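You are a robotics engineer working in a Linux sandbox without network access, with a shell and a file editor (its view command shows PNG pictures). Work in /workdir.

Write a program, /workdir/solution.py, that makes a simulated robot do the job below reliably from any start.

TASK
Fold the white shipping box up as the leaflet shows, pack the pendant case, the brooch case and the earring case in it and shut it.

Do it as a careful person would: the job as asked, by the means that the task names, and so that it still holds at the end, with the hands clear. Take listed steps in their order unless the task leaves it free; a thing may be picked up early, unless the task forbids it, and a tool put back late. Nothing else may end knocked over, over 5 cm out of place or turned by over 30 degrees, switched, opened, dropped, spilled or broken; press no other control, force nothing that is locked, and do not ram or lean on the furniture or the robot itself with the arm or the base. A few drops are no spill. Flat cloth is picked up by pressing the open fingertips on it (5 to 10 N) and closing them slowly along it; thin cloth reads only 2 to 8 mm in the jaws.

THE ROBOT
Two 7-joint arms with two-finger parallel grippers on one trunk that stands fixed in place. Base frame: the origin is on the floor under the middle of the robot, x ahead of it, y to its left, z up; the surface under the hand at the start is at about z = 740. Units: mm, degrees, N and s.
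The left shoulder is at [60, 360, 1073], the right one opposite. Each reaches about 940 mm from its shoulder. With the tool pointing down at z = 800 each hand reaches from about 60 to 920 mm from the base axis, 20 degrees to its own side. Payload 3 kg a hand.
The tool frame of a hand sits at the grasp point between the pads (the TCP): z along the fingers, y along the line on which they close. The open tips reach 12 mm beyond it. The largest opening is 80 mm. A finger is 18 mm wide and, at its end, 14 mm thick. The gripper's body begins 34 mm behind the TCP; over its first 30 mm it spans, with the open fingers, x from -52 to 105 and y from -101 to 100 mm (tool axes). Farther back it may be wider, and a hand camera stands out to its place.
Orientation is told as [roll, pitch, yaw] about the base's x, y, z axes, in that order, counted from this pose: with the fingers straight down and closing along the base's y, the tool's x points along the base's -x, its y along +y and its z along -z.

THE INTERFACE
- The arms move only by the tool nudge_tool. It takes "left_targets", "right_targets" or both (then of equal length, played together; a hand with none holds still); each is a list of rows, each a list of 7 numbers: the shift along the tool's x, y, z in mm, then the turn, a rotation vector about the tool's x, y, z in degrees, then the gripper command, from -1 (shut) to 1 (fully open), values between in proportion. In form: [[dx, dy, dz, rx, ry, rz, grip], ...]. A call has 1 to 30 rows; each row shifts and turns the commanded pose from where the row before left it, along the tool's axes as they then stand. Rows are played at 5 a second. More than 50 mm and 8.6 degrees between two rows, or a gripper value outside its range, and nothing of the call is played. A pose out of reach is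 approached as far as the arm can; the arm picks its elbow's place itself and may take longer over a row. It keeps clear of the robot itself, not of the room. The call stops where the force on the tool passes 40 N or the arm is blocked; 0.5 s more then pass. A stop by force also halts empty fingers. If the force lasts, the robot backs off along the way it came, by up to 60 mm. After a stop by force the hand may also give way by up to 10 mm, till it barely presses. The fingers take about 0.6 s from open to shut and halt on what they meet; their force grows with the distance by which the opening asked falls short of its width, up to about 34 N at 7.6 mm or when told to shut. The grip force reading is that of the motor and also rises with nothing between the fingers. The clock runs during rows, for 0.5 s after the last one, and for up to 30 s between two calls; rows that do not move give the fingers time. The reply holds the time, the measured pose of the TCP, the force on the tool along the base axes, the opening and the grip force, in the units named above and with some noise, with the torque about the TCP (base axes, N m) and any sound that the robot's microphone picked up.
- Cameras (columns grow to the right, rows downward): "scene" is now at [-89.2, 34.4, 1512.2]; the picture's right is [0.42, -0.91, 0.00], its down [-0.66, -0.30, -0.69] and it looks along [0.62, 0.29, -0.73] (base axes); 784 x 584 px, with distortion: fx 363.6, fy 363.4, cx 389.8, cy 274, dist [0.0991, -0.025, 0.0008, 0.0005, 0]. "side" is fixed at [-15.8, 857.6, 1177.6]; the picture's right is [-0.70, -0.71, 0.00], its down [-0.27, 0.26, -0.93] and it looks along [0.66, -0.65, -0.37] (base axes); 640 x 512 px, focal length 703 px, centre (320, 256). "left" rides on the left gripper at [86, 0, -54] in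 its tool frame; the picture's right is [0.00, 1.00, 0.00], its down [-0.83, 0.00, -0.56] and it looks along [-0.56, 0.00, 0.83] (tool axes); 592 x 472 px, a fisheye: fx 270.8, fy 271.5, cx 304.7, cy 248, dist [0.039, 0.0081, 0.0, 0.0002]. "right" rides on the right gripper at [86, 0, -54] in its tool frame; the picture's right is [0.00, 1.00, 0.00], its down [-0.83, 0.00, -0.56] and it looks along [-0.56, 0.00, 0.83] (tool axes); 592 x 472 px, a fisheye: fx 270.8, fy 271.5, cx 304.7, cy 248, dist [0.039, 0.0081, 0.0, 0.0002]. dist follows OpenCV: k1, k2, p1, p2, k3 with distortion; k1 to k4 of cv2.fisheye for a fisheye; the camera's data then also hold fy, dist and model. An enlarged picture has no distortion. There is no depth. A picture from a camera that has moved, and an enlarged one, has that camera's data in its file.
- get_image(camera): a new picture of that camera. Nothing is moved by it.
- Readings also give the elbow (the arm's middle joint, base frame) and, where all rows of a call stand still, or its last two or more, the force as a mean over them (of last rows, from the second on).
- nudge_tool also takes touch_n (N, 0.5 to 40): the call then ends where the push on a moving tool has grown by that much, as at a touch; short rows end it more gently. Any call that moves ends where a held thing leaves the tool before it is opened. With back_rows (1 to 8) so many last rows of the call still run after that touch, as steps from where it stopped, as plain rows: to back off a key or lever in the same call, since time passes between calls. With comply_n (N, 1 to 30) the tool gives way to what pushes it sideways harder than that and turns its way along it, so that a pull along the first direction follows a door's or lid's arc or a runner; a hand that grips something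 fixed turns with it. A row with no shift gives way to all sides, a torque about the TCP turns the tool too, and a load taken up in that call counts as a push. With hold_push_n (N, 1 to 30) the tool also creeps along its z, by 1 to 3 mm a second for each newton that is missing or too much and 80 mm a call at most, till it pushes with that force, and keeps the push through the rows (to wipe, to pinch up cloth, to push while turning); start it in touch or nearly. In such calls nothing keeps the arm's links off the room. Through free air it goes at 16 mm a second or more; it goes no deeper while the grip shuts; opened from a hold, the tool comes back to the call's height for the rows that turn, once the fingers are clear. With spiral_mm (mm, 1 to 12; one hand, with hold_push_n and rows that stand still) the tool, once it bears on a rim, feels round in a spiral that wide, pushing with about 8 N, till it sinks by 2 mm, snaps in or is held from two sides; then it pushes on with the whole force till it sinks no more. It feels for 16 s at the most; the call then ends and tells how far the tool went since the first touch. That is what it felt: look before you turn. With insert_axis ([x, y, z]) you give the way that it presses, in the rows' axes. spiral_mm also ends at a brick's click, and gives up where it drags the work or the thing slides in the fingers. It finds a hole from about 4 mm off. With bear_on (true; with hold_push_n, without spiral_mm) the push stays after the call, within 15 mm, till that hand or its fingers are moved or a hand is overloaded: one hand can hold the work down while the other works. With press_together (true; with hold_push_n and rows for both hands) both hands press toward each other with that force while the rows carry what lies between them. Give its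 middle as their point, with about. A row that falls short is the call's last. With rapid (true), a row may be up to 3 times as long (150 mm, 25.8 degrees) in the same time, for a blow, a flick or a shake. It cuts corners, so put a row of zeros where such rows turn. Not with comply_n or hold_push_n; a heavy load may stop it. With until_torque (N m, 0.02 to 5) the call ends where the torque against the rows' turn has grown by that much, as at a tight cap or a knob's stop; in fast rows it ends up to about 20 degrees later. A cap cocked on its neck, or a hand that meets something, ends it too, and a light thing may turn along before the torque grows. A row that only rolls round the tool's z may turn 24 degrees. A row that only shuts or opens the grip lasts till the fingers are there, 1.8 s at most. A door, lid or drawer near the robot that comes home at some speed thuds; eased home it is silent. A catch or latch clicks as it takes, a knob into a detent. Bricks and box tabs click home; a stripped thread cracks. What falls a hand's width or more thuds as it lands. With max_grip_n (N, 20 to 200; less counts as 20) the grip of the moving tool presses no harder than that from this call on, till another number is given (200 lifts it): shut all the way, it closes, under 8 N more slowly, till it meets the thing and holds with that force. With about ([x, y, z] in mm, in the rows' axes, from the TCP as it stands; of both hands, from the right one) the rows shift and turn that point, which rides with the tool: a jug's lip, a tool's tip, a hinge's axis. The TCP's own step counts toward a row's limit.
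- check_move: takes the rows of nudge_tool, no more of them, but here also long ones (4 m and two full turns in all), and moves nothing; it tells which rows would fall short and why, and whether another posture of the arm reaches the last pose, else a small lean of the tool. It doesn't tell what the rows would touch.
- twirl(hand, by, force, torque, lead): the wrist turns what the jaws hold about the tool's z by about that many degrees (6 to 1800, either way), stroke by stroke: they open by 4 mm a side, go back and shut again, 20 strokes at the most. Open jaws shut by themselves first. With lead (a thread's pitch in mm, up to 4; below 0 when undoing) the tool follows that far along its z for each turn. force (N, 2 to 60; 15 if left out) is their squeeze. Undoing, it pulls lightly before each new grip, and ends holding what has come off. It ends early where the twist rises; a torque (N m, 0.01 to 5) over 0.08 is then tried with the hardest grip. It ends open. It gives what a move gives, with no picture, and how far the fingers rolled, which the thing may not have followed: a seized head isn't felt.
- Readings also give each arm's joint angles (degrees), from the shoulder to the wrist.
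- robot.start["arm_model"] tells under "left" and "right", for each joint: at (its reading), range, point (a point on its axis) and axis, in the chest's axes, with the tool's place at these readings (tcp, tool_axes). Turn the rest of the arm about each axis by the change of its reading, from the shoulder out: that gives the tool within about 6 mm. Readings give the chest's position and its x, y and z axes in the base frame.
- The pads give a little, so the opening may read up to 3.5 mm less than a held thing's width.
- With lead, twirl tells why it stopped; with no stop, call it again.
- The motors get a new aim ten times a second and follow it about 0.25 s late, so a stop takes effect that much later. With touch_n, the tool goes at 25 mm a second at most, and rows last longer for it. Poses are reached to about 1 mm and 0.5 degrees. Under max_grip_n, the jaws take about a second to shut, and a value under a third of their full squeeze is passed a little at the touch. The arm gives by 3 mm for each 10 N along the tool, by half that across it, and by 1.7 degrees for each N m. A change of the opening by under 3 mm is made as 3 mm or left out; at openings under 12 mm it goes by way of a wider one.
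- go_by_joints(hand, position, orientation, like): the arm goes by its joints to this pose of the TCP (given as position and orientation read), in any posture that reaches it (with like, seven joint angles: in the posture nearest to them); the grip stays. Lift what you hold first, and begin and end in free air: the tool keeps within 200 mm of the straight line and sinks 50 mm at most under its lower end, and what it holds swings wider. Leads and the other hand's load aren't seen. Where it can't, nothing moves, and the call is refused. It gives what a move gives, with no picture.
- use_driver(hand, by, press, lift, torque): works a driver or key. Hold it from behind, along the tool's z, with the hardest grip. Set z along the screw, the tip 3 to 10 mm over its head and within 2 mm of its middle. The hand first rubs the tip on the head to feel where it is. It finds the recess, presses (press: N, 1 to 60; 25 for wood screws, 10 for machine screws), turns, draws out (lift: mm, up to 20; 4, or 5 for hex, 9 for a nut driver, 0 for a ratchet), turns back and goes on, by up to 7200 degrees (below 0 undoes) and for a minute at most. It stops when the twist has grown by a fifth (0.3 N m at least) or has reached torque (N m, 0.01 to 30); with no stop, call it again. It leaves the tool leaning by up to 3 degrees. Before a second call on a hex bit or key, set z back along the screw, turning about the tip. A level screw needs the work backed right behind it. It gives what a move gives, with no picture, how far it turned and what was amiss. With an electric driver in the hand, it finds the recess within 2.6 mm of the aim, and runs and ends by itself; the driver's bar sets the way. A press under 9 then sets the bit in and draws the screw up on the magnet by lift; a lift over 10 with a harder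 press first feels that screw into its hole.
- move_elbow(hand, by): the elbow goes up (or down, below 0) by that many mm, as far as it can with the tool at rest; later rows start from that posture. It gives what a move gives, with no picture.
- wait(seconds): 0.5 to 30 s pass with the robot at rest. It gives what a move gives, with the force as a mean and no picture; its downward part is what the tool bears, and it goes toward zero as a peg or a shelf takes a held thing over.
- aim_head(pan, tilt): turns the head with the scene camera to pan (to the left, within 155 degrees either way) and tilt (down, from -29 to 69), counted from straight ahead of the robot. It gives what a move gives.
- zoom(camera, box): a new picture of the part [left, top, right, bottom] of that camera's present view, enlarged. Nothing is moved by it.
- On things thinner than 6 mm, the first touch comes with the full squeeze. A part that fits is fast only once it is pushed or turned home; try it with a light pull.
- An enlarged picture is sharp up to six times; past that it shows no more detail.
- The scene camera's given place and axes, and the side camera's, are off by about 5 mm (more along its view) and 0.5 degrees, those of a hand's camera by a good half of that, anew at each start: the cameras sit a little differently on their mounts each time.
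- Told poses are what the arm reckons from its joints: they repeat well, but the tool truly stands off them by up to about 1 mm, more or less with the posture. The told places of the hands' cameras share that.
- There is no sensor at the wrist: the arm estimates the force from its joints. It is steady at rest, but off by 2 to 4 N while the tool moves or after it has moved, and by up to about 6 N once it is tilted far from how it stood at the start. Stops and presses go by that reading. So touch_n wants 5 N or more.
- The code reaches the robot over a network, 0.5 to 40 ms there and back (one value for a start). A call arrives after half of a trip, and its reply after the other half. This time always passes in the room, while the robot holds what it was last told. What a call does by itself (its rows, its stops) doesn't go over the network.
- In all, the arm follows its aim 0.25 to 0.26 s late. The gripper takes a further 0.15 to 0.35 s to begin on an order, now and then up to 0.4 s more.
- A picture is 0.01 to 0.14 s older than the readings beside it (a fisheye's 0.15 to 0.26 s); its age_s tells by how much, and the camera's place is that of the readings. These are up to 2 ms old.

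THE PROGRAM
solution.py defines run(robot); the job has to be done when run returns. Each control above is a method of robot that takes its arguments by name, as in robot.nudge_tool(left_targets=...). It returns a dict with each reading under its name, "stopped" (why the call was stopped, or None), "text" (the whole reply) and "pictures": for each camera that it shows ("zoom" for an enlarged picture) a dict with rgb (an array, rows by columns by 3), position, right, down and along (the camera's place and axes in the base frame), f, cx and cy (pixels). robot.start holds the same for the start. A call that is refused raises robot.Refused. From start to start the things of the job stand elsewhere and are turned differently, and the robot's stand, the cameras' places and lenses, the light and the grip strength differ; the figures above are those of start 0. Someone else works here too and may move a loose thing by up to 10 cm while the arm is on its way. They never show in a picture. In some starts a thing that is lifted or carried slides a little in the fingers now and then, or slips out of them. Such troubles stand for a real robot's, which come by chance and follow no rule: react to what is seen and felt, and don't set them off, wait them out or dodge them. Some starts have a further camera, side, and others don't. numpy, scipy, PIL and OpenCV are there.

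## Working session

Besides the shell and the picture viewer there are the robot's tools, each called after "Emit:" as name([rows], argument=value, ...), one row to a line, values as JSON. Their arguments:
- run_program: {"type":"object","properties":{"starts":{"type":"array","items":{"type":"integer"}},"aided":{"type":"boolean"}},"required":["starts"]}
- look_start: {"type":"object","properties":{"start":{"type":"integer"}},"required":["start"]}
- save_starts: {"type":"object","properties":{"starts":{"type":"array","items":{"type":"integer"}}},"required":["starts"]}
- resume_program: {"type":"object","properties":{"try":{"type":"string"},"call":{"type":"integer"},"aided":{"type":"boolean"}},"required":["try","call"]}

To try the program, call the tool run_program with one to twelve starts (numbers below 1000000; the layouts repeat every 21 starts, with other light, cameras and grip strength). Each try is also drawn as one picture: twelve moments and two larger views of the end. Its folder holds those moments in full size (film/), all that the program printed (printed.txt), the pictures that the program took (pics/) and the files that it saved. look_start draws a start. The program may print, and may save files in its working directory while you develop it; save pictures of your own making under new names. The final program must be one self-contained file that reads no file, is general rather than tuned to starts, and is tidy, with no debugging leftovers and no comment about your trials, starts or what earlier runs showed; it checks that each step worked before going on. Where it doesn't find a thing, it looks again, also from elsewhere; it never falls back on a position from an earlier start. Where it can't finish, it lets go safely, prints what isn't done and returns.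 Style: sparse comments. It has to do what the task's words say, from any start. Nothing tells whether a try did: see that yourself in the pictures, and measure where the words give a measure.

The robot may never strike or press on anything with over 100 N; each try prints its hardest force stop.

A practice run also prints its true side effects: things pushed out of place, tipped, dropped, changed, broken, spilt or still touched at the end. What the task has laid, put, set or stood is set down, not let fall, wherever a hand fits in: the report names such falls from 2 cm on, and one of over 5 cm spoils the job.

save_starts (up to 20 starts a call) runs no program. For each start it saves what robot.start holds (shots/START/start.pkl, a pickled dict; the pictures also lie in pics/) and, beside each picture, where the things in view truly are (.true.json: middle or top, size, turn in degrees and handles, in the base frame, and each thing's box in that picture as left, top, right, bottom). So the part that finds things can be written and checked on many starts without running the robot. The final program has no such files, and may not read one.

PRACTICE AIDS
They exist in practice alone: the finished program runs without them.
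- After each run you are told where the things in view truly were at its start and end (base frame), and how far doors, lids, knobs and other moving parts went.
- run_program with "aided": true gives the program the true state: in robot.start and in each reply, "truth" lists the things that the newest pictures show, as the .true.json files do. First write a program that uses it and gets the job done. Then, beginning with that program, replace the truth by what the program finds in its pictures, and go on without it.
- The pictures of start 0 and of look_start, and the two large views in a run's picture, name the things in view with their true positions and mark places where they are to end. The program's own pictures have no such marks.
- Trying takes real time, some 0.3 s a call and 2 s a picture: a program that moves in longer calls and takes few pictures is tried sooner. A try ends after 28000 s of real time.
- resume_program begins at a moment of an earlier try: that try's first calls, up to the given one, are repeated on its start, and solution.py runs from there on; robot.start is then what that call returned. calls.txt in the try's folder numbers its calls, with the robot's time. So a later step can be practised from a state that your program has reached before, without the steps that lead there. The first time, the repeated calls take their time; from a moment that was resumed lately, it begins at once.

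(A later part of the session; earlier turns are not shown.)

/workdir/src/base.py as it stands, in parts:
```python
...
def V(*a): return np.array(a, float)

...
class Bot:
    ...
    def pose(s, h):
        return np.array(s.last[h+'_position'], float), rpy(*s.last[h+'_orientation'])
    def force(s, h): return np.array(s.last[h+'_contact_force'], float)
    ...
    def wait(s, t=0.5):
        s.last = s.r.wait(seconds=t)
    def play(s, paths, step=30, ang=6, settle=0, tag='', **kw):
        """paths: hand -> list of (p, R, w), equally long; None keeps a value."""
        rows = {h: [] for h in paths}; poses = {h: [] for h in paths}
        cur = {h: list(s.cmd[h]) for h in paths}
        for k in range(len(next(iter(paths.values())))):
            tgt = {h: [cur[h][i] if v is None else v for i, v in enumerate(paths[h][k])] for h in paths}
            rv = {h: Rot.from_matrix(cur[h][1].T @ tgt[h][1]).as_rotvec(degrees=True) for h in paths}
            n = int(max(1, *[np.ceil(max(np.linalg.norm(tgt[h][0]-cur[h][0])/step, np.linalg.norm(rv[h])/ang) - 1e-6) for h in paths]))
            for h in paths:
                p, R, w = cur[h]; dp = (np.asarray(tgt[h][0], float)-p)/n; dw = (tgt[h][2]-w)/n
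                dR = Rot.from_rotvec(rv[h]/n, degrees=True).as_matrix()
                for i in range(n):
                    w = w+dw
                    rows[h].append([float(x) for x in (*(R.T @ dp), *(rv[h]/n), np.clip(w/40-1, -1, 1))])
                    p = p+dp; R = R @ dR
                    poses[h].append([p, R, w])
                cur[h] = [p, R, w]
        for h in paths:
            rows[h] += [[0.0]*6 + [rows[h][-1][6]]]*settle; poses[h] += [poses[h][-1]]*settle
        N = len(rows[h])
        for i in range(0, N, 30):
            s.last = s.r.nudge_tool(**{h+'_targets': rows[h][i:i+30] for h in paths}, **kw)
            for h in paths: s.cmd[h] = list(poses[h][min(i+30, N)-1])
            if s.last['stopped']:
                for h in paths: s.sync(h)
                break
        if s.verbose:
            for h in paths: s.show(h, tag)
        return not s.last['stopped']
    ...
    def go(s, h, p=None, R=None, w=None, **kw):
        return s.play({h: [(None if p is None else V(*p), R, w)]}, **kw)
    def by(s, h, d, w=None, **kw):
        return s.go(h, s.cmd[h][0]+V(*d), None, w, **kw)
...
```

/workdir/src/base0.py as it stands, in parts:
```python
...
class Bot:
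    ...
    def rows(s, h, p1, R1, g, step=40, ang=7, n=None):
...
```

Emit:
resume_program(try="runs/011_start0", call=48, aided=true)

```text
start 0: the program ran to its end; ended at 199 s after 48 calls; force stops 0; side effects: order box is still touched; picture: runs/012_start0/film.png
truly, at the start (base frame, mm): white shipping box middle [670.0, 120.0, 741.0], turned -180.0 degrees; pendant case middle [551.0, 537.0, 756.0], turned 163.0 degrees; white shipping box inside top [670.0, 118.0, 743.0], turned -180.0 degrees; brooch case middle [533.0, 454.0, 756.0], turned 168.0 degrees; earring case middle [516.0, 373.0, 756.0], turned 173.0 degrees; white shipping box right back ear middle [550.0, 25.0, 741.0], turned to 0.0 degrees (shut 90.0, open 0.0); white shipping box right lid wing middle [560.0, -69.0, 741.0], turned to 0.0 degrees (shut 90.0, open 0.0); order board middle [533.0, 454.0, 743.0], turned 168.0 degrees; white shipping box right side middle [549.0, 120.0, 741.0], turned to 0.0 degrees (shut 90.0, open 0.0); white shipping box back wall middle [670.0, 24.0, 741.0], turned to -0.0 degrees (shut 90.0, open 0.0); white shipping box lid middle [670.0, -66.0, 741.0], turned to 0.0 degrees (shut 90.0, open 0.0); white shipping box lid flap middle [670.0, -152.0, 741.0], turned to 0.0 degrees (shut 90.0, open 0.0); white shipping box right front ear middle [549.0, 217.0, 741.0], turned to -0.0 degrees (shut 90.0, open 0.0); white shipping box left lid wing middle [780.0, -69.0, 741.0], turned to 0.0 degrees (shut 90.0, open 0.0); white shipping box left back ear middle [790.0, 25.0, 741.0], turned to 0.0 degrees (shut 90.0, open 0.0); white shipping box front wall middle [670.0, 216.0, 741.0], turned to -0.0 degrees (shut 90.0, open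 0.0)
truly, at the end (base frame, mm): white shipping box middle [548.0, 52.0, 741.0], turned -179.0 degrees; pendant case middle [551.0, 537.0, 756.0], turned 163.0 degrees; white shipping box inside top [548.0, 50.0, 743.0], turned -179.0 degrees; brooch case middle [533.0, 454.0, 756.0], turned 168.0 degrees; earring case middle [516.0, 373.0, 756.0], turned 173.0 degrees; white shipping box right side middle [430.0, 51.0, 751.0], turned to 23.6 degrees (shut 90.0, open 0.0); white shipping box front wall middle [548.0, 148.0, 742.0], turned to 0.0 degrees (shut 90.0, open 0.0); white shipping box wall top middle [547.0, 175.0, 742.0], turned to -0.0 degrees (shut 90.0, open 0.0); white shipping box right back ear middle [431.0, -44.0, 751.0], turned to 0.0 degrees (shut 90.0, open 0.0); white shipping box inner wall middle [547.0, 202.0, 742.0], turned to -0.0 degrees (shut 90.0, open 0.0); white shipping box left side middle [669.0, 53.0, 742.0], turned to 0.0 degrees (shut 90.0, open 0.0); white shipping box left front ear middle [668.0, 150.0, 742.0], turned to 0.0 degrees (shut 90.0, open 0.0); white shipping box right front ear middle [429.0, 148.0, 751.0], turned to 0.0 degrees (shut 90.0, open 0.0); white shipping box back wall middle [549.0, -44.0, 741.0], turned to 0.0 degrees (shut 90.0, open 0.0); white shipping box left back ear middle [670.0, -42.0, 742.0], turned to 0.0 degrees (shut 90.0, open 0.0); white shipping box right lid wing middle [440.0, -138.0, 742.0], turned to 0.0 degrees (shut 90.0, open 0.0)
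truly, parts that move: white shipping box right back ear turns from 90 (shut) to 0 (open) degrees: 0 at the start, 0 to 0 on the way, 0 at the end; white shipping box right lid wing turns from 90 (shut) to 0 (open) degrees: 0 at the start, 0 to 0 on the way, 0 at the end; white shipping box right side turns from 90 (shut) to 0 (open) degrees: 0 at the start, 0 to 53.4 on the way, 23.6 at the end; white shipping box back wall turns from 90 (shut) to 0 (open) degrees: -0 at the start, -0 to -0 on the way, 0 at the end; white shipping box lid turns from 90 (shut) to 0 (open) degrees: 0 at the start, 0 to 0 on the way, -0 at the end; white shipping box lid flap turns from 90 (shut) to 0 (open) degrees: 0 at the start, 0 to 0 on the way, 0 at the end; white shipping box right front ear turns from 90 (shut) to 0 (open) degrees: -0 at the start, -0 to -0 on the way, 0 at the end; white shipping box left lid wing turns from 90 (shut) to 0 (open) degrees: 0 at the start, 0 to 0 on the way, 0 at the end
later side 14.5 [452.0, 51.0, 741.0] Fr [-0.1 -0.3 -0.1] p [-170.5  -31.7   42.6] e [0. 0. 0.] 0
60 side 53.4 [452.0, 51.0, 741.0] Fr [-9.4 -1.5  4.4] p [-137.7  -30.    41.6] e [-2.1  0.   2.1] 0
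  free side 24.3 [452.0, 51.0, 741.0] Fr [-0.6  1.1 -0.9] p [-160.3  -29.8   39.1] e [-0.3  0.2  0.1] 0
75 side 24.3 [452.0, 51.0, 741.0] Fr [-1.3  0.5  0.5] p [-125.   -29.9   38.8] e [-0.1  0.1 -0.2] 0
  free side 24.3 [452.0, 51.0, 741.0] Fr [ 0.2  1.  -0.8] p [-160.6  -30.    39.6] e [-0.6  0.   0.6] 0
90 side 24.3 [452.0, 51.0, 741.0] Fr [-2.1  0.5  0.3] p [-113.1  -29.5   39. ] e [-0.6  0.5  0. ] 0
  free side 24.3 [452.0, 51.0, 741.0] Fr [ 0.8 -0.1 -0.1] p [-160.2  -29.6   39. ] e [-0.2  0.4  0. ] 0
105 side 24.3 [452.0, 51.0, 741.0] Fr [-1.8  1.   0.6] p [-106.5  -29.6   38.9] e [-1.2  0.4 -0.1] 0
  free side 24.3 [452.0, 51.0, 741.0] Fr [1.2 1.2 0.7] p [-161.3  -29.9   38.5] e [-1.3  0.1 -0.5] 0
105 side 24.3 [452.0, 51.0, 741.0] Fr [-2.3  0.4 -0.1] p [-103.7  -19.8   39. ] e [-0.9  0.2  0. ] 0
  free side 24.3 [452.0, 51.0, 741.0] Fr [ 0.9  2.  -0.2] p [-135.4  -19.7   39.2] e [-0.4  0.3  0.2] 0
115 side 24.3 [452.0, 51.0, 741.0] Fr [-1.8  0.2  0.8] p [-98.3 -20.   38.2] e [-1.2  0.  -0.8] 0
  free side 24.3 [452.0, 51.0, 741.0] Fr [0.6 1.1 0.2] p [-135.3  -20.    38.6] e [-0.3  0.  -0.4] 0
125 side 24.3 [452.0, 51.0, 741.0] Fr [-2.2  1.1  0.3] p [-90.4 -20.3  37.7] e [ 0.1 -0.3 -1.3] 0
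  free side 24.3 [452.0, 51.0, 741.0] Fr [1.  0.3 0.6] p [-134.7  -19.8   37.7] e [ 0.3  0.2 -1.3] 0
135 side 24.3 [452.0, 51.0, 741.0] Fr [-7.1 -1.3  0.9] p [-84.2 -19.7  36.2] e [-2.1  0.3 -2.8] 0
  free side 23.9 [452.0, 51.0, 741.0] Fr [1.4 1.  0.3] p [-135.9  -19.3   36.5] e [-0.9  0.7 -2.5] 0
later side 23.9 [452.0, 51.0, 741.0] Fr [1.2 1.1 0.4] p [-135.9  -19.3   36.5] e [-0.9  0.7 -2.5] 0
later side 23.9 [452.0, 51.0, 741.0] Fr [1.6 1.  0.3] p [-135.9  -19.3   36.5] e [-0.9  0.7 -2.5] 0
135 side 23.9 [452.0, 51.0, 741.0] Fr [-6.  -0.3  1.6] p [-85.1 -19.6  35.4] e [-3.   0.4 -3.6] 0
held side 23.9 [452.0, 51.0, 741.0] Fr [-5.6  0.2  1.7] p [-85.  -19.5  35.4] e [-2.9  0.5 -3.6] 0
  free side 23.6 [452.0, 51.0, 741.0] Fr [1.6 1.2 0.5] p [-136.3  -20.1   35.8] e [-1.3 -0.1 -3.2] 0
```

```bash
cd /workdir; cat > exp.py <<'EOF'
def run(robot):
    b = Bot(robot); b.verbose=False
    C = V(549, 52, 740.6)
    P = lambda x,y,z: C+V(x,y,z)
    look = P(-100,-10,20)
    def ang(tag):
        b.look('side', look, 300)
        th = {t['name'].replace('white shipping box', '').strip(): t for t in b.truth}
        print(tag, 'side', th.get('right side',{}).get('now'), th.get('right side',{}).get('pivot'), 'Fr', b.force('right'), 'p', b.pose('right')[0]-C, 'e', b.pose('right')[0]-b.cmd['right'][0], b.last['text'].count('reach'))
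        return th.get('right side',{}).get('now', 0)
    s, c = lambda d: np.sin(np.radians(d)), lambda d: np.cos(np.radians(d))
    y = -45
    b.go('right', P(-172,y,13.5), step=6)
    a = 14.5; z0 = 48*s(a)
    b.play({'right': [(P(-111-(48-1)*c(t)-1.5*s(t), y, 13.5+min(48*s(t)-z0, 20)), None, None) for t in np.arange(a, 76, 3)]}, step=3, settle=2); ang('75')
    b.go('right', P(-160,y,30), step=6, settle=2); ang('  free')
    for x in (-117,-110,-103):
        b.go('right', P(x,y,30), step=3, settle=2); ang(x)
        b.go('right', P(-152,y,30), step=6, settle=2); ang('  free')
    b.go('right', P(-103,y,30), step=3, settle=2); ang(x)
    b.by('left', (0,0,15)); b.by('left', (0,200,100)); ang('left away')
    for x, z in ((-90,30),(-75,26),(-72,20),(-72,17)):
        b.go('right', P(-103,y,30), step=3)
        b.go('right', P(x,y,z), step=2, settle=2); ang((x,z))
        b.go('right', P(-90,y,30), step=3)
        b.go('right', P(-145,y,30), step=3, settle=2); ang('  free')
    b.wait(30); ang('later')
EOF
cat src/base.py exp.py > solution.py
```

```text
(no output)
```

Emit:
resume_program(try="runs/011_start0", call=48, aided=true)

```text
start 0: the program ran to its end; ended at 177 s after 49 calls; force stops 1, the hardest at 40 N; side effects: none; picture: runs/013_start0/film.png
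truly, at the start (base frame, mm): white shipping box middle [670.0, 120.0, 741.0], turned -180.0 degrees; pendant case middle [551.0, 537.0, 756.0], turned 163.0 degrees; white shipping box inside top [670.0, 118.0, 743.0], turned -180.0 degrees; brooch case middle [533.0, 454.0, 756.0], turned 168.0 degrees; earring case middle [516.0, 373.0, 756.0], turned 173.0 degrees; white shipping box right back ear middle [550.0, 25.0, 741.0], turned to 0.0 degrees (shut 90.0, open 0.0); white shipping box right lid wing middle [560.0, -69.0, 741.0], turned to 0.0 degrees (shut 90.0, open 0.0); order board middle [533.0, 454.0, 743.0], turned 168.0 degrees; white shipping box right side middle [549.0, 120.0, 741.0], turned to 0.0 degrees (shut 90.0, open 0.0); white shipping box back wall middle [670.0, 24.0, 741.0], turned to -0.0 degrees (shut 90.0, open 0.0); white shipping box lid middle [670.0, -66.0, 741.0], turned to 0.0 degrees (shut 90.0, open 0.0); white shipping box lid flap middle [670.0, -152.0, 741.0], turned to 0.0 degrees (shut 90.0, open 0.0); white shipping box right front ear middle [549.0, 217.0, 741.0], turned to -0.0 degrees (shut 90.0, open 0.0); white shipping box left lid wing middle [780.0, -69.0, 741.0], turned to 0.0 degrees (shut 90.0, open 0.0); white shipping box left back ear middle [790.0, 25.0, 741.0], turned to 0.0 degrees (shut 90.0, open 0.0); white shipping box front wall middle [670.0, 216.0, 741.0], turned to -0.0 degrees (shut 90.0, open 0.0)
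truly, at the end (base frame, mm): white shipping box middle [564.0, 56.0, 742.0], turned -176.0 degrees; pendant case middle [551.0, 537.0, 756.0], turned 163.0 degrees; white shipping box inside top [564.0, 54.0, 743.0], turned -176.0 degrees; brooch case middle [533.0, 454.0, 756.0], turned 168.0 degrees; earring case middle [516.0, 373.0, 756.0], turned 173.0 degrees; white shipping box right side middle [444.0, 48.0, 747.0], turned to 12.7 degrees (shut 90.0, open 0.0); white shipping box right back ear middle [450.0, -47.0, 747.0], turned to 0.0 degrees (shut 90.0, open 0.0); white shipping box right front ear middle [438.0, 145.0, 747.0], turned to -0.0 degrees (shut 90.0, open 0.0); white shipping box right lid wing middle [465.0, -140.0, 742.0], turned to 0.0 degrees (shut 90.0, open 0.0); white shipping box inner wall middle [554.0, 205.0, 742.0], turned to 0.0 degrees (shut 90.0, open 0.0); white shipping box back wall middle [570.0, -40.0, 742.0], turned to -0.0 degrees (shut 90.0, open 0.0); white shipping box wall top middle [556.0, 179.0, 742.0], turned to 0.0 degrees (shut 90.0, open 0.0); white shipping box front wall middle [558.0, 151.0, 742.0], turned to 0.3 degrees (shut 90.0, open 0.0); order board middle [533.0, 454.0, 743.0], turned 168.0 degrees; white shipping box left front ear middle [678.0, 160.0, 742.0], turned to 0.4 degrees (shut 90.0, open 0.0); white shipping box lid middle [575.0, -130.0, 742.0], turned to -0.0 degrees (shut 90.0, open 0.0)
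truly, parts that move: white shipping box right back ear turns from 90 (shut) to 0 (open) degrees: 0 at the start, 0 to 0 on the way, 0 at the end; white shipping box right lid wing turns from 90 (shut) to 0 (open) degrees: 0 at the start, 0 to 0 on the way, 0 at the end; white shipping box right side turns from 90 (shut) to 0 (open) degrees: 0 at the start, 0 to 16.4 on the way, 12.7 at the end; white shipping box back wall turns from 90 (shut) to 0 (open) degrees: -0 at the start, -0 to -0 on the way, -0 at the end; white shipping box lid turns from 90 (shut) to 0 (open) degrees: 0 at the start, 0 to 0 on the way, -0 at the end; white shipping box lid flap turns from 90 (shut) to 0 (open) degrees: 0 at the start, 0 to 0 on the way, 0 at the end; white shipping box right front ear turns from 90 (shut) to 0 (open) degrees: -0 at the start, -0 to -0 on the way, -0 at the end; white shipping box left lid wing turns from 90 (shut) to 0 (open) degrees: 0 at the start, 0 to 0 on the way, 0 at the end
75 side 16.4 [465.0, 50.0, 741.0] Fr [-1.1  0.1  0. ] p [-138.6  -45.4   34.5] e [0. 0. 0.] 0
  free side 16.4 [465.0, 50.0, 741.0] Fr [1.4 0.4 0.5] p [-159.4  -45.1   29.9] e [ 0.6 -0.1 -0.1] 0
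-117 side 16.4 [465.0, 50.0, 741.0] Fr [-1.9  1.6 -0.4] p [-116.7  -44.8   29.5] e [ 0.3  0.2 -0.5] 0
  free side 16.4 [465.0, 50.0, 741.0] Fr [ 0.8  1.5 -0.7] p [-150.7  -45.    29.9] e [ 1.3  0.  -0.1] 0
-110 side 16.4 [465.0, 50.0, 741.0] Fr [-2.2  1.3  1. ] p [-109.2  -44.8   29.3] e [ 0.8  0.2 -0.7] 0
  free side 16.4 [465.0, 50.0, 741.0] Fr [1. 1. 0.] p [-151.3  -44.7   29.6] e [ 0.7  0.3 -0.4] 0
-103 side 16.4 [465.0, 50.0, 741.0] Fr [-2.6  1.   0.5] p [-102.1  -44.8   29.1] e [ 0.9  0.2 -0.9] 0
  free side 16.4 [465.0, 50.0, 741.0] Fr [1.4 0.9 0.6] p [-150.3  -45.    29.6] e [ 1.7  0.  -0.4] 0
-103 side 16.4 [465.0, 50.0, 741.0] Fr [-1.8  0.3 -0.9] p [-101.4  -44.8   29.4] e [ 1.6  0.2 -0.6] 0
left away side 16.4 [465.0, 50.0, 742.0] Fr [-1.1  0.8 -0.6] p [-101.2  -44.8   29.4] e [ 1.8  0.2 -0.6] 0
(-90, 30) side 16.4 [465.0, 50.0, 742.0] Fr [-1.5  0.7 -0.7] p [-87.6 -44.6  29.1] e [ 2.4  0.4 -0.9] 0
  free side 16.4 [465.0, 50.0, 742.0] Fr [1.7 0.7 0.4] p [-142.9  -44.8   29.3] e [ 2.1  0.2 -0.7] 0
(-75, 26) side 16.4 [465.0, 50.0, 742.0] Fr [-1.5  0.9  0.5] p [-72.4 -45.3  24.6] e [ 2.6 -0.3 -1.4] 0
  free side 16.4 [465.0, 50.0, 742.0] Fr [0.3 0.8 0.3] p [-142.5  -45.    29. ] e [ 2.5  0.  -1. ] 0
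(-72, 20) side 16.4 [465.0, 50.0, 742.0] Fr [-1.9  1.   1.6] p [-69.7 -44.8  18.2] e [ 2.3  0.2 -1.8] 0
  free side 16.3 [465.0, 50.0, 742.0] Fr [0.7 1.2 0. ] p [-143.5  -44.8   28.7] e [ 1.5  0.2 -1.3] 0
(-72, 17) side 12.9 [469.0, 50.0, 741.0] Fr [-3.4  0.9  4.3] p [-71.  -44.3  16.2] e [ 1.   0.7 -0.8] 0
  free side 12.7 [467.0, 50.0, 742.0] Fr [ 0.4 -0.2  0.4] p [-144.1  -44.9   28. ] e [ 0.9  0.1 -2. ] 0
later side 12.7 [467.0, 50.0, 742.0] Fr [ 0.3 -0.3  0.3] p [-144.1  -44.9   27.9] e [ 0.9  0.1 -2.1] 0
```

```bash
cd /workdir; cat > exp.py <<'EOF'
def run(robot):
    b = Bot(robot); b.verbose=False
    C = V(549, 52, 740.6)
    P = lambda x,y,z: C+V(x,y,z)
    look = P(-100,-10,20)
    def ang(tag):
        b.look('side', look, 300)
        th = {t['name'].replace('white shipping box', '').strip(): t for t in b.truth}
        print(tag, 'side', th.get('right side',{}).get('now'), th.get('right side',{}).get('pivot'), 'Fr', b.force('right'), 'p', b.pose('right')[0]-C, 'e', b.pose('right')[0]-b.cmd['right'][0], b.last['text'].count('reach'))
        return th.get('right side',{}).get('now', 0)
    s, c = lambda d: np.sin(np.radians(d)), lambda d: np.cos(np.radians(d))
    y = -45
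    b.go('right', P(-172,y,13.5), step=6)
    a = 14.5; z0 = 48*s(a)
    b.play({'right': [(P(-111-(48-2)*c(t)-1.5*s(t), y, 13.5+48*s(t)-z0), None, None) for t in np.arange(a, 81, 3)]}, step=3, settle=2); ang('80')
    b.go('right', P(-124,y,30), step=3); b.go('right', P(-160,y,30), step=6, settle=2); a = ang('  free')
    z0 = 48*s(a)
    b.play({'right': [(P(-113-(48-2)*c(t)-1.5*s(t), y, 30+48*s(t)-z0), None, None) for t in np.arange(a, 81, 3)]}, step=3, settle=2)
    for x in (-115,-108,-101):
        b.go('right', P(x,y,32), step=3, settle=2); ang(x)
        b.go('right', P(-150,y,40), step=6, settle=2); ang('  free')
        b.go('right', P(-128,y,48), step=3)
    b.go('right', P(-101,y,32), step=3, settle=2); ang(x)
    b.by('left', (0,0,15)); b.by('left', (0,200,100)); ang('left away')
    for x, z in ((-88,32),(-75,28),(-70,22),(-70,18)):
        b.go('right', P(-101,y,40), step=3)
        b.go('right', P(-88,y,38), step=3)
        b.go('right', P(x,y,z), step=2, settle=2); ang((x,z))
        b.go('right', P(-88,y,38), step=3)
        b.go('right', P(-101,y,40), step=3)
        b.go('right', P(-140,y,40), step=3, settle=2); ang('  free')
    b.wait(30); ang('later')
    b.go('right', (400,-200,900)); b.wait(1); p0 = b.pose('right')[0]
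    for d, n in ((5,8),(5.04,8),(5.26,8),(40,1)):
        for i in range(4):
            robot.nudge_tool(right_targets=[[0,d,0,0,0,0,-1]]*n)
            r = robot.nudge_tool(right_targets=[[0,-d*n/2,0,0,0,0,-1]]*2+[[0,0,0,0,0,0,-1]]*2)
            print(d, V(*r['right_position'])-p0, r['right_orientation'])
EOF
cat src/base.py exp.py > solution.py
```

```text
(no output)
```

Emit:
resume_program(try="runs/011_start0", call=48, aided=true)

```text
start 0: the program ran to its end; ended at 243 s after 96 calls; force stops 1, the hardest at 40 N; side effects: none; picture: runs/014_start0/film.png
truly, at the start (base frame, mm): white shipping box middle [670.0, 120.0, 741.0], turned -180.0 degrees; pendant case middle [551.0, 537.0, 756.0], turned 163.0 degrees; white shipping box inside top [670.0, 118.0, 743.0], turned -180.0 degrees; brooch case middle [533.0, 454.0, 756.0], turned 168.0 degrees; earring case middle [516.0, 373.0, 756.0], turned 173.0 degrees; white shipping box right back ear middle [550.0, 25.0, 741.0], turned to 0.0 degrees (shut 90.0, open 0.0); white shipping box right lid wing middle [560.0, -69.0, 741.0], turned to 0.0 degrees (shut 90.0, open 0.0); order board middle [533.0, 454.0, 743.0], turned 168.0 degrees; white shipping box right side middle [549.0, 120.0, 741.0], turned to 0.0 degrees (shut 90.0, open 0.0); white shipping box back wall middle [670.0, 24.0, 741.0], turned to -0.0 degrees (shut 90.0, open 0.0); white shipping box lid middle [670.0, -66.0, 741.0], turned to 0.0 degrees (shut 90.0, open 0.0); white shipping box lid flap middle [670.0, -152.0, 741.0], turned to 0.0 degrees (shut 90.0, open 0.0); white shipping box right front ear middle [549.0, 217.0, 741.0], turned to -0.0 degrees (shut 90.0, open 0.0); white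 shipping box left lid wing middle [780.0, -69.0, 741.0], turned to 0.0 degrees (shut 90.0, open 0.0); white shipping box left back ear middle [790.0, 25.0, 741.0], turned to 0.0 degrees (shut 90.0, open 0.0); white shipping box front wall middle [670.0, 216.0, 741.0], turned to -0.0 degrees (shut 90.0, open 0.0)
truly, at the end (base frame, mm): white shipping box middle [631.0, 52.0, 742.0], turned -179.0 degrees; pendant case middle [551.0, 537.0, 756.0], turned 163.0 degrees; white shipping box inside top [631.0, 51.0, 743.0], turned -179.0 degrees; brooch case middle [533.0, 454.0, 756.0], turned 168.0 degrees; earring case middle [516.0, 373.0, 756.0], turned 173.0 degrees; white shipping box inner wall middle [628.0, 202.0, 742.0], turned to 0.0 degrees (shut 90.0, open 0.0); white shipping box wall top middle [629.0, 176.0, 742.0], turned to 0.0 degrees (shut 90.0, open 0.0); white shipping box right front ear middle [514.0, 148.0, 757.0], turned to 0.0 degrees (shut 90.0, open 0.0); order board middle [533.0, 454.0, 743.0], turned 168.0 degrees; white shipping box front wall middle [629.0, 148.0, 742.0], turned to 0.0 degrees (shut 90.0, open 0.0); white shipping box right lid wing middle [525.0, -139.0, 742.0], turned to 0.0 degrees (shut 90.0, open 0.0); white shipping box right back ear middle [518.0, -45.0, 756.0], turned to 0.0 degrees (shut 90.0, open 0.0); white shipping box left front ear middle [750.0, 152.0, 742.0], turned to 0.0 degrees (shut 90.0, open 0.0); white shipping box right side middle [516.0, 50.0, 757.0], turned to 38.6 degrees (shut 90.0, open 0.0); white shipping box lid flap middle [636.0, -220.0, 742.0], turned to 0.0 degrees (shut 90.0, open 0.0); white shipping box lid middle [635.0, -134.0, 741.0], turned to 0.0 degrees (shut 90.0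, open 0.0)
truly, parts that move: white shipping box right back ear turns from 90 (shut) to 0 (open) degrees: 0 at the start, 0 to 0 on the way, 0 at the end; white shipping box right lid wing turns from 90 (shut) to 0 (open) degrees: 0 at the start, 0 to 0 on the way, 0 at the end; white shipping box right side turns from 90 (shut) to 0 (open) degrees: 0 at the start, 0 to 100.8 on the way, 38.6 at the end; white shipping box back wall turns from 90 (shut) to 0 (open) degrees: -0 at the start, -0 to -0 on the way, -0 at the end; white shipping box lid turns from 90 (shut) to 0 (open) degrees: 0 at the start, 0 to 0 on the way, 0 at the end; white shipping box lid flap turns from 90 (shut) to 0 (open) degrees: 0 at the start, 0 to 0 on the way, 0 at the end; white shipping box right front ear turns from 90 (shut) to 0 (open) degrees: -0 at the start, -0 to -0 on the way, 0 at the end; white shipping box left lid wing turns from 90 (shut) to 0 (open) degrees: 0 at the start, 0 to 0 on the way, 0 at the end
7] p [-120.8  -44.6   49.6] e [-0.7  0.4  0.8] 0
  free side 39.4 [452.0, 51.0, 741.0] Fr [ 1.3 -0.1 -0.3] p [-160.4  -44.3   29.3] e [-0.4  0.7 -0.7] 0
-115 side 87.6 [452.0, 51.0, 741.0] Fr [-6.8 -4.4 25.9] p [-112.9  -43.9   43.3] e [ 2.1  1.1 11.3] 0
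  free side 44.3 [452.0, 51.0, 741.0] Fr [ 1.2  0.5 -0.1] p [-150.2  -44.5   39.2] e [-0.2  0.5 -0.8] 0
-108 side 100.8 [452.0, 51.0, 741.0] Fr [-2.8  0.4  4.3] p [-108.9  -44.8   32.5] e [-0.9  0.2  0.5] 0
  free side 50.6 [452.0, 51.0, 741.0] Fr [ 1.   0.4 -0.3] p [-150.7  -44.9   39.3] e [-0.7  0.1 -0.7] 0
-101 side 60.3 [479.0, 50.0, 741.0] Fr [-1.8  0.4  0.3] p [-109.   -44.4   42.6] e [0. 0. 0.] 0
  free side 50.6 [479.0, 50.0, 741.0] Fr [0.7 0.7 0.7] p [-150.6  -44.    40. ] e [-0.6  1.   0. ] 0
-101 side 55.5 [487.0, 49.0, 741.0] Fr [-6.2 -1.1  7.6] p [-102.3  -44.9   34.4] e [-1.3  0.1  2.4] 0
left away side 49.5 [493.0, 49.0, 742.0] Fr [-1.3  0.4  0. ] p [-101.5  -44.4   32. ] e [-0.5  0.6 -0. ] 0
(-88, 32) side 49.5 [506.0, 50.0, 742.0] Fr [-1.3  0.5  1. ] p [-88.2 -44.6  32.4] e [-0.2  0.4  0.4] 0
  free side 49.5 [506.0, 50.0, 742.0] Fr [ 1.1 -0.1  0.6] p [-140.4  -44.6   40. ] e [-0.4  0.4  0. ] 0
(-75, 28) side 44.8 [522.0, 51.0, 742.0] Fr [-1.9  1.7  0.7] p [-76.  -44.8  28.6] e [-1.   0.2  0.6] 0
  free side 44.8 [522.0, 51.0, 742.0] Fr [0.7 0.2 0.2] p [-140.4  -44.9   40.5] e [-0.4  0.1  0.5] 0
(-70, 22) side 38.6 [532.0, 50.0, 742.0] Fr [-1.5  0.   0.2] p [-70.1 -44.9  23.3] e [-0.1  0.1  1.3] 0
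  free side 38.6 [532.0, 50.0, 742.0] Fr [ 1.7  0.5 -0.5] p [-140.4  -44.6   41. ] e [-0.4  0.4  1. ] 0
(-70, 18) side 38.6 [535.0, 51.0, 742.0] Fr [-1.   0.8 -0.7] p [-69.7 -44.7  19.7] e [0.3 0.3 1.7] 0
  free side 38.6 [535.0, 51.0, 742.0] Fr [-0.2  0.8 -0.8] p [-140.1  -44.3   41.1] e [-0.1  0.7  1.1] 0
later side 38.6 [535.0, 51.0, 742.0] Fr [-0.3  0.8 -1. ] p [-140.   -44.3   41. ] e [0.  0.7 1. ] 0
5 [ 0.6 -0.5 -0.1] [-0.5, 0.0, 89.7]
5 [-0.1 -0.7  0. ] [-0.5, 0.0, 89.7]
5 [0.4 0.  0.1] [-0.5, 0.0, 89.7]
5 [0.1 0.  0.1] [-0.5, 0.0, 89.7]
5.04 [1.  0.2 0.1] [-0.5, 0.0, 89.7]
5.04 [0.9 0.2 0. ] [-0.5, 0.0, 89.8]
5.04 [ 1.7 -0.5  0.3] [-0.5, 0.0, 89.7]
5.04 [ 2.5 -0.2  0.4] [-0.5, 0.0, 89.7]
5.26 [ 1.8 -0.5  0.1] [-0.5, 0.0, 89.7]
5.26 [1.5 0.  0.5] [-0.5, 0.0, 89.7]
5.26 [ 0.8 -0.2  0. ] [-0.5, 0.0, 89.7]
5.26 [ 0.  -0.8 -0.2] [-0.5, 0.0, 89.7]
40 [ 0.3 -0.4  0.3] [-0.5, 0.0, 89.7]
40 [ 0.4 -0.4  0. ] [-0.5, 0.0, 89.7]
40 [0.3 0.  0. ] [-0.5, 0.0, 89.7]
40 [ 0.5 -0.2  0. ] [-0.5, 0.0, 89.8]
```

```bash
cd /workdir; python3 - <<'EOF'
s=open('src/base.py').read()
old=s[s.index("                p, R, w = cur[h]; dp ="):s.index("        for h in paths:\n            rows[h] += [[0.0]")]
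new='''                p, R, w = p0, Ra, w0 = cur[h]
                for i in range(1, n+1):
                    aim = Ra @ Rot.from_rotvec(rv[h]*i/n, degrees=True).as_matrix()
                    dp = np.round(R.T @ (p0 + (tgt[h][0]-p0)*i/n - p), 1)
                    dr = np.round(Rot.from_matrix(R.T @ aim).as_rotvec(degrees=True), 1)
                    p, R, w = p + R @ dp, R @ Rot.from_rotvec(dr, degrees=True).as_matrix(), w0 + (tgt[h][2]-w0)*i/n
                    rows[h].append([float(x) for x in (*dp, *dr, np.clip(w/40-1, -1, 1))])
                    poses[h].append([p, R, w])
                cur[h] = [p, R, w]
'''
open('src/base.py','w').write(s.replace(old,new))
EOF
head -3 runs/014_start0/printed.txt | cut -c1-150; sed -n 49,68p runs/014_start0/calls.txt | tr '\n' ';'
cat > exp.py <<'EOF'
def run(robot):
    b = Bot(robot); b.verbose=False
    C = V(549, 52, 740.6)
    P = lambda x,y,z: C+V(x,y,z)
    look = P(-100,-10,20)
    def ang(tag):
        b.look('side', look, 300)
        th = {t['name'].replace('white shipping box', '').strip(): t for t in b.truth}
        print(tag, 'side', th.get('right side',{}).get('now'), th.get('right side',{}).get('pivot'), 'Fr', b.force('right'), 'p', b.pose('right')[0]-C, 'e', b.pose('right')[0]-b.cmd['right'][0], b.last['text'].count('reach'))
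        return th.get('right side',{}).get('now', 0)
    s, c = lambda d: np.sin(np.radians(d)), lambda d: np.cos(np.radians(d))
    y = -45
    b.by('left', (0,0,20)); b.by('left', (35,20,0)); b.by('left', (0,0,-16.5), step=4)
    b.go('right', P(-172,y,13.5), step=6)
    # the fingertip's lower front corner, at radius r on the outer face
    def tip(t, r): return P(-97-14-r*c(t)-1.5*s(t), y, 0.9+12+r*s(t)-1.5*c(t))
    a = 14.5; z0 = 48*s(a)
    b.play({'right': [(P(-111-(48-2)*c(t)-1.5*s(t), y, 13.5+48*s(t)-z0), None, None) for t in np.arange(a, 94, 3)]}, step=3, settle=2); ang('93')
    def arc(t0, t1, r=37):
        b.play({'right': [(tip(t, r), None, None) for t in np.linspace(t0, t1, int(abs(t1-t0)/5)+2)]}, step=5, settle=2)
    arc(96, 120); ang(120)
    arc(120, 50, 34); ang('  free')
    arc(50, 120, 34); b.wait(30); ang('120 held')
    arc(120, 50, 34); ang('  free')
    arc(50, 135, 34); ang(135)
    arc(135, 55, 34); ang('  free')
    arc(55, 135, 34)
    b.by('left', (0,0,15)); b.by('left', (0,200,100)); ang('left away')
    for t in (150, 165, 175):
        arc(135, t, 34); ang(t)
        if t == 175: b.wait(10)
        arc(t, 60, 34); ang('  free')
        b.wait(5); ang('  later')
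        if t < 175: arc(60, 135, 34)
    b.wait(30); ang('later')
EOF
cat src/base.py exp.py > solution.py
```

```text
80 side 77.3 [452.0, 51.0, 741.0] Fr [-6.1  0.4  2.7] p [-120.8  -44.6   49.6] e [-0.7  0.4  0.8] 0
  free side 39.4 [452.0, 51.0, 741.0] Fr [ 1.3 -0.1 -0.3] p [-160.4  -44.3   29.3] e [-0.4  0.7 -0.7] 0
-115 side 87.6 [452.0, 51.0, 741.0] Fr [-6.8 -4.4 25.9] p [-112.9  -43.9   43.3] e [ 2.1  1.1 11.3] 0
49 61.8 s nudge_tool;50 68.3 s nudge_tool;51 68.3 s get_image;52 68.4 s zoom;53 70.3 s nudge_tool;54 72.4 s nudge_tool;55 72.4 s zoom;56 76.8 s nudge_tool;57 78.9 s nudge_tool;58 78.9 s zoom;59 81.0 s nudge_tool;60 81.0 s zoom;61 83.2 s nudge_tool;62 85.9 s nudge_tool;63 85.9 s zoom;64 88.5 s nudge_tool;65 88.5 s zoom;66 90.6 s nudge_tool;67 92.9 s nudge_tool;68 92.9 s zoom;
```

Emit:
resume_program(try="runs/011_start0", call=48, aided=true)

```text
start 0: the program ran to its end; ended at 225 s after 48 calls; force stops 0; side effects: none; picture: runs/015_start0/film.png
truly, at the start (base frame, mm): white shipping box middle [670.0, 120.0, 741.0], turned -180.0 degrees; pendant case middle [551.0, 537.0, 756.0], turned 163.0 degrees; white shipping box inside top [670.0, 118.0, 743.0], turned -180.0 degrees; brooch case middle [533.0, 454.0, 756.0], turned 168.0 degrees; earring case middle [516.0, 373.0, 756.0], turned 173.0 degrees; white shipping box right back ear middle [550.0, 25.0, 741.0], turned to 0.0 degrees (shut 90.0, open 0.0); white shipping box right lid wing middle [560.0, -69.0, 741.0], turned to 0.0 degrees (shut 90.0, open 0.0); order board middle [533.0, 454.0, 743.0], turned 168.0 degrees; white shipping box right side middle [549.0, 120.0, 741.0], turned to 0.0 degrees (shut 90.0, open 0.0); white shipping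 box back wall middle [670.0, 24.0, 741.0], turned to -0.0 degrees (shut 90.0, open 0.0); white shipping box lid middle [670.0, -66.0, 741.0], turned to 0.0 degrees (shut 90.0, open 0.0); white shipping box lid flap middle [670.0, -152.0, 741.0], turned to 0.0 degrees (shut 90.0, open 0.0); white shipping box right front ear middle [549.0, 217.0, 741.0], turned to -0.0 degrees (shut 90.0, open 0.0); white shipping box left lid wing middle [780.0, -69.0, 741.0], turned to 0.0 degrees (shut 90.0, open 0.0); white shipping box left back ear middle [790.0, 25.0, 741.0], turned to 0.0 degrees (shut 90.0, open 0.0); white shipping box front wall middle [670.0, 216.0, 741.0], turned to -0.0 degrees (shut 90.0, open 0.0)
truly, at the end (base frame, mm): white shipping box middle [602.0, 51.0, 742.0], turned 180.0 degrees; pendant case middle [551.0, 537.0, 756.0], turned 163.0 degrees; white shipping box inside top [602.0, 49.0, 743.0], turned 180.0 degrees; brooch case middle [533.0, 454.0, 756.0], turned 168.0 degrees; earring case middle [516.0, 373.0, 756.0], turned 173.0 degrees; white shipping box right side middle [501.0, 51.0, 765.0], turned to 79.0 degrees (shut 90.0, open 0.0); white shipping box right back ear middle [501.0, -44.0, 765.0], turned to -1.1 degrees (shut 90.0, open 0.0); white shipping box right front ear middle [501.0, 149.0, 765.0], turned to -1.1 degrees (shut 90.0, open 0.0); white shipping box right lid wing middle [492.0, -138.0, 742.0], turned to 0.1 degrees (shut 90.0, open 0.0); white shipping box inner wall middle [603.0, 201.0, 742.0], turned to 0.0 degrees (shut 90.0, open 0.0); white shipping box wall top middle [603.0, 174.0, 742.0], turned to 0.0 degrees (shut 90.0, open 0.0); white shipping box back wall middle [602.0, -45.0, 742.0], turned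 to -0.0 degrees (shut 90.0, open 0.0); order board middle [533.0, 454.0, 743.0], turned 168.0 degrees; white shipping box front wall middle [603.0, 147.0, 741.0], turned to 0.0 degrees (shut 90.0, open 0.0); white shipping box lid middle [602.0, -135.0, 742.0], turned to -0.0 degrees (shut 90.0, open 0.0); white shipping box left front ear middle [723.0, 148.0, 742.0], turned to 0.9 degrees (shut 90.0, open 0.0)
truly, parts that move: white shipping box right back ear turns from 90 (shut) to 0 (open) degrees: 0 at the start, -4.5 to 0 on the way, -1.1 at the end; white shipping box right lid wing turns from 90 (shut) to 0 (open) degrees: 0 at the start, 0 to 0.1 on the way, 0.1 at the end; white shipping box right side turns from 90 (shut) to 0 (open) degrees: 0 at the start, 0 to 138.6 on the way, 79 at the end; white shipping box back wall turns from 90 (shut) to 0 (open) degrees: -0 at the start, -0 to -0 on the way, -0 at the end; white shipping box lid turns from 90 (shut) to 0 (open) degrees: 0 at the start, 0 to 0 on the way, -0 at the end; white shipping box lid flap turns from 90 (shut) to 0 (open) degrees: 0 at the start, 0 to 0 on the way, 0 at the end; white shipping box right front ear turns from 90 (shut) to 0 (open) degrees: -0 at the start, -4.5 to -0 on the way, -1.1 at the end; white shipping box left lid wing turns from 90 (shut) to 0 (open) degrees: 0 at the start, 0 to 0 on the way, 0 at the end
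93 side 87.7 [453.0, 50.0, 742.0] Fr [-4.7 -0.7  2.5] p [-111.6  -44.7   50. ] e [-1.1  0.3  0.6] 0
120 side 114.8 [453.0, 50.0, 741.0] Fr [-3.8  1.2  4. ] p [-93.8 -44.4  47.2] e [0.  0.6 1.5] 0
  free side 59.2 [453.0, 50.0, 742.0] Fr [-0.3  1.   0. ] p [-134.3  -44.3   38.2] e [-0.3  0.7  0.2] 0
120 held side 114.4 [453.0, 50.0, 741.0] Fr [-3.1  0.4  2.3] p [-95.6 -44.2  44.4] e [-0.3  0.8  1.3] 0
  free side 66.7 [453.0, 50.0, 742.0] Fr [ 0.7 -0.6  0.7] p [-133.9  -44.6   38.3] e [0.1 0.4 0.3] 0
135 side 130.0 [453.0, 50.0, 741.0] Fr [-3.1 -1.1  5.9] p [-87.6 -43.9  39.4] e [0.5 1.1 1.4] 0
  free side 71.5 [453.0, 50.0, 742.0] Fr [-0.4 -0.5  0.8] p [-131.7  -44.6   39.6] e [ 0.1  0.4 -0.3] 0
left away side 129.5 [454.0, 49.0, 741.0] Fr [-2.8  0.2  5.2] p [-87.8 -44.2  39.2] e [0.3 0.8 1.2] 0
150 side 138.6 [456.0, 50.0, 741.0] Fr [-4.7  0.3 10.6] p [-81.7 -43.6  35.3] e [0.6 1.4 4.1] 0
  free side 79.0 [467.0, 50.0, 742.0] Fr [1.4 0.3 0.8] p [-129.4  -44.6   41.2] e [-0.1  0.4 -0.4] 0
  later side 79.0 [467.0, 50.0, 742.0] Fr [1.4 0.3 0.7] p [-129.4  -44.5   41.3] e [-0.1  0.5 -0.3] 0
165 side 86.6 [498.0, 52.0, 742.0] Fr [-0.8  0.   1.5] p [-79.  -44.3  23.3] e [-0.4  0.7  0.1] 0
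  free side 79.0 [499.0, 51.0, 742.0] Fr [0.1 1.7 0.9] p [-129.7  -44.6   41.4] e [-0.4  0.4 -0.2] 0
  later side 79.0 [499.0, 51.0, 742.0] Fr [0.  1.5 0.6] p [-129.7  -44.6   41.4] e [-0.4  0.4 -0.2] 0
175 side 79.2 [506.0, 51.0, 742.0] Fr [-0.9  0.3  1.2] p [-77.5 -44.4  17.5] e [-0.2  0.6  0.1] 0
  free side 79.0 [506.0, 51.0, 742.0] Fr [0.7 1.1 0.9] p [-129.3  -44.6   40.9] e [ 0.   0.4 -0.7] 0
  later side 79.0 [506.0, 51.0, 742.0] Fr [0.7 1.1 1. ] p [-129.3  -44.6   40.9] e [ 0.   0.4 -0.7] 0
later side 79.0 [506.0, 51.0, 742.0] Fr [0.7 0.9 1.1] p [-129.3  -44.6   40.9] e [ 0.   0.4 -0.7] 0
```

```bash
cd /workdir; python3 - <<'EOF'
s=open('exp.py').read()
s=s[:s.index("    arc(96, 120)")]+'''    t0 = time.time()
    arc(96, 139, 36); ang(139)
    arc(139, 55, 34); ang('  free')
    for T in (5, 10, 15, 30, 60, 120):
        arc(55, 139, 34)
        for i in range(int(np.ceil(T/30))): b.wait(min(T,30))
        ang(f'held {T}')
        arc(139, 55, 34); ang('  free')
    print(time.time()-t0)
    arc(55, 150, 34); ang(150)
    arc(150, 160, 34); ang(160)
    arc(160, 55, 34); ang('  free')
    b.wait(30); b.wait(30); ang('later')
'''
open('exp.py','w').write(s)
EOF
cat src/base.py exp.py > solution.py
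```

```text
(no output)
```

Emit:
resume_program(try="runs/011_start0", call=48, aided=true)

```text
start 0: the program ran to its end; ended at 454 s after 55 calls; force stops 0; side effects: order box is still touched; picture: runs/016_start0/film.png
truly, at the start (base frame, mm): white shipping box middle [670.0, 120.0, 741.0], turned -180.0 degrees; pendant case middle [551.0, 537.0, 756.0], turned 163.0 degrees; white shipping box inside top [670.0, 118.0, 743.0], turned -180.0 degrees; brooch case middle [533.0, 454.0, 756.0], turned 168.0 degrees; earring case middle [516.0, 373.0, 756.0], turned 173.0 degrees; white shipping box right back ear middle [550.0, 25.0, 741.0], turned to 0.0 degrees (shut 90.0, open 0.0); white shipping box right lid wing middle [560.0, -69.0, 741.0], turned to 0.0 degrees (shut 90.0, open 0.0); order board middle [533.0, 454.0, 743.0], turned 168.0 degrees; white shipping box right side middle [549.0, 120.0, 741.0], turned to 0.0 degrees (shut 90.0, open 0.0); white shipping box back wall middle [670.0, 24.0, 741.0], turned to -0.0 degrees (shut 90.0, open 0.0); white shipping box lid middle [670.0, -66.0, 741.0], turned to 0.0 degrees (shut 90.0, open 0.0); white shipping box lid flap middle [670.0, -152.0, 741.0], turned to 0.0 degrees (shut 90.0, open 0.0); white shipping box right front ear middle [549.0, 217.0, 741.0], turned to -0.0 degrees (shut 90.0, open 0.0); white shipping box left lid wing middle [780.0, -69.0, 741.0], turned to 0.0 degrees (shut 90.0, open 0.0); white shipping box left back ear middle [790.0, 25.0, 741.0], turned to 0.0 degrees (shut 90.0, open 0.0); white shipping box front wall middle [670.0, 216.0, 741.0], turned to -0.0 degrees (shut 90.0, open 0.0)
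truly, at the end (base frame, mm): white shipping box middle [550.0, 52.0, 741.0], turned -179.0 degrees; pendant case middle [551.0, 537.0, 756.0], turned 163.0 degrees; white shipping box inside top [550.0, 50.0, 743.0], turned -179.0 degrees; brooch case middle [533.0, 454.0, 756.0], turned 168.0 degrees; earring case middle [516.0, 373.0, 756.0], turned 173.0 degrees; white shipping box right side middle [451.0, 49.0, 766.0], turned to 84.2 degrees (shut 90.0, open 0.0); white shipping box right back ear middle [449.0, -46.0, 765.0], turned to -10.1 degrees (shut 90.0, open 0.0); white shipping box front wall middle [548.0, 147.0, 742.0], turned to 0.5 degrees (shut 90.0, open 0.0); white shipping box left front ear middle [668.0, 152.0, 742.0], turned to 1.0 degrees (shut 90.0, open 0.0); white shipping box wall top middle [547.0, 175.0, 742.0], turned to -0.0 degrees (shut 90.0, open 0.0); white shipping box left side middle [671.0, 55.0, 741.0], turned to 0.0 degrees (shut 90.0, open 0.0); white shipping box inner wall middle [546.0, 202.0, 742.0], turned to -0.0 degrees (shut 90.0, open 0.0); white shipping box right front ear middle [444.0, 146.0, 765.0], turned to -10.0 degrees (shut 90.0, open 0.0); white shipping box back wall middle [552.0, -44.0, 742.0], turned to -0.0 degrees (shut 90.0, open 0.0); white shipping box right lid wing middle [445.0, -140.0, 742.0], turned to 0.0 degrees (shut 90.0, open 0.0); white shipping box left back ear middle [673.0, -41.0, 742.0], turned to 0.0 degrees (shut 90.0, open 0.0)
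truly, parts that move: white shipping box right back ear turns from 90 (shut) to 0 (open) degrees: 0 at the start, -25.7 to 0 on the way, -10.1 at the end; white shipping box right lid wing turns from 90 (shut) to 0 (open) degrees: 0 at the start, 0 to 0 on the way, 0 at the end; white shipping box right side turns from 90 (shut) to 0 (open) degrees: 0 at the start, 0 to 145.9 on the way, 84.2 at the end; white shipping box back wall turns from 90 (shut) to 0 (open) degrees: -0 at the start, -0 to -0 on the way, -0 at the end; white shipping box lid turns from 90 (shut) to 0 (open) degrees: 0 at the start, 0 to 0.1 on the way, -0 at the end; white shipping box lid flap turns from 90 (shut) to 0 (open) degrees: 0 at the start, 0 to 0 on the way, 0 at the end; white shipping box right front ear turns from 90 (shut) to 0 (open) degrees: -0 at the start, -25.7 to -0 on the way, -10 at the end; white shipping box left lid wing turns from 90 (shut) to 0 (open) degrees: 0 at the start, 0 to 0 on the way, 0 at the end
93 side 87.7 [453.0, 50.0, 742.0] Fr [-4.7 -0.7  2.5] p [-111.6  -44.7   50. ] e [-1.1  0.3  0.6] 0
139 side 134.3 [453.0, 50.0, 741.0] Fr [-2.8  2.2  4.7] p [-83.7 -44.   40. ] e [1.2 1.  2.3] 0
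  free side 69.6 [453.0, 50.0, 742.0] Fr [0.7 1.1 0.7] p [-131.8  -44.7   39.8] e [-0.   0.3 -0.1] 0
held 5 side 134.3 [453.0, 50.0, 741.0] Fr [-3.   1.3  5.3] p [-86.1 -44.1  37.6] e [0.3 0.9 1.2] 0
  free side 78.7 [453.0, 50.0, 742.0] Fr [0.5 1.  0.6] p [-132.1  -44.4   39.9] e [-0.3  0.6  0. ] 0
held 10 side 134.1 [453.0, 50.0, 741.0] Fr [-2.7  0.6  4.4] p [-86.4 -44.3  37.7] e [-0.   0.7  1.3] 0
  free side 79.6 [453.0, 50.0, 742.0] Fr [-0.3  1.3  1.5] p [-132.   -44.5   39.7] e [-0.2  0.5 -0.2] 0
held 15 side 134.2 [453.0, 50.0, 741.0] Fr [-3.2  2.4  5.7] p [-86.3 -44.   37.4] e [0.1 1.  1. ] 0
  free side 79.7 [453.0, 50.0, 742.0] Fr [0.  0.8 1.8] p [-132.   -44.9   39.8] e [-0.2  0.1 -0.1] 0
held 30 side 134.6 [453.0, 50.0, 741.0] Fr [-3.5  0.6  5. ] p [-86.  -44.   37.3] e [0.4 1.  0.9] 0
  free side 80.1 [453.0, 50.0, 742.0] Fr [ 0.4 -0.4  1.7] p [-131.7  -44.3   39.7] e [ 0.1  0.7 -0.2] 0
held 60 side 133.8 [453.0, 50.0, 741.0] Fr [-2.3  0.3  3.5] p [-86.5 -43.9  37.8] e [-0.1  1.1  1.4] 0
  free side 80.1 [453.0, 50.0, 742.0] Fr [0.9 0.1 1. ] p [-132.   -44.8   40.1] e [-0.2  0.2  0.2] 0
held 120 side 134.5 [453.0, 49.0, 741.0] Fr [-3.2 -0.1  4.6] p [-86.1 -44.4  37. ] e [0.3 0.6 0.6] 0
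  free side 80.1 [453.0, 49.0, 742.0] Fr [0.8 0.7 0.9] p [-132.3  -45.    39.5] e [-0.5  0.  -0.4] 0
439.54537439346313
150 side 140.1 [453.0, 49.0, 741.0] Fr [-5.3  1.4  8.5] p [-83.  -43.6  34.6] e [-0.7  1.4  3.4] 0
160 side 145.9 [454.0, 49.0, 741.0] Fr [-7.8  0.  14.3] p [-80.5 -43.7  31.4] e [-0.9  1.3  5.4] 0
  free side 84.2 [454.0, 49.0, 742.0] Fr [1.3 0.9 0.3] p [-132.   -44.7   39.6] e [-0.2  0.3 -0.3] 0
later side 84.2 [453.0, 49.0, 742.0] Fr [1.1 1.  0.4] p [-132.   -44.7   39.6] e [-0.2  0.3 -0.3] 0
```

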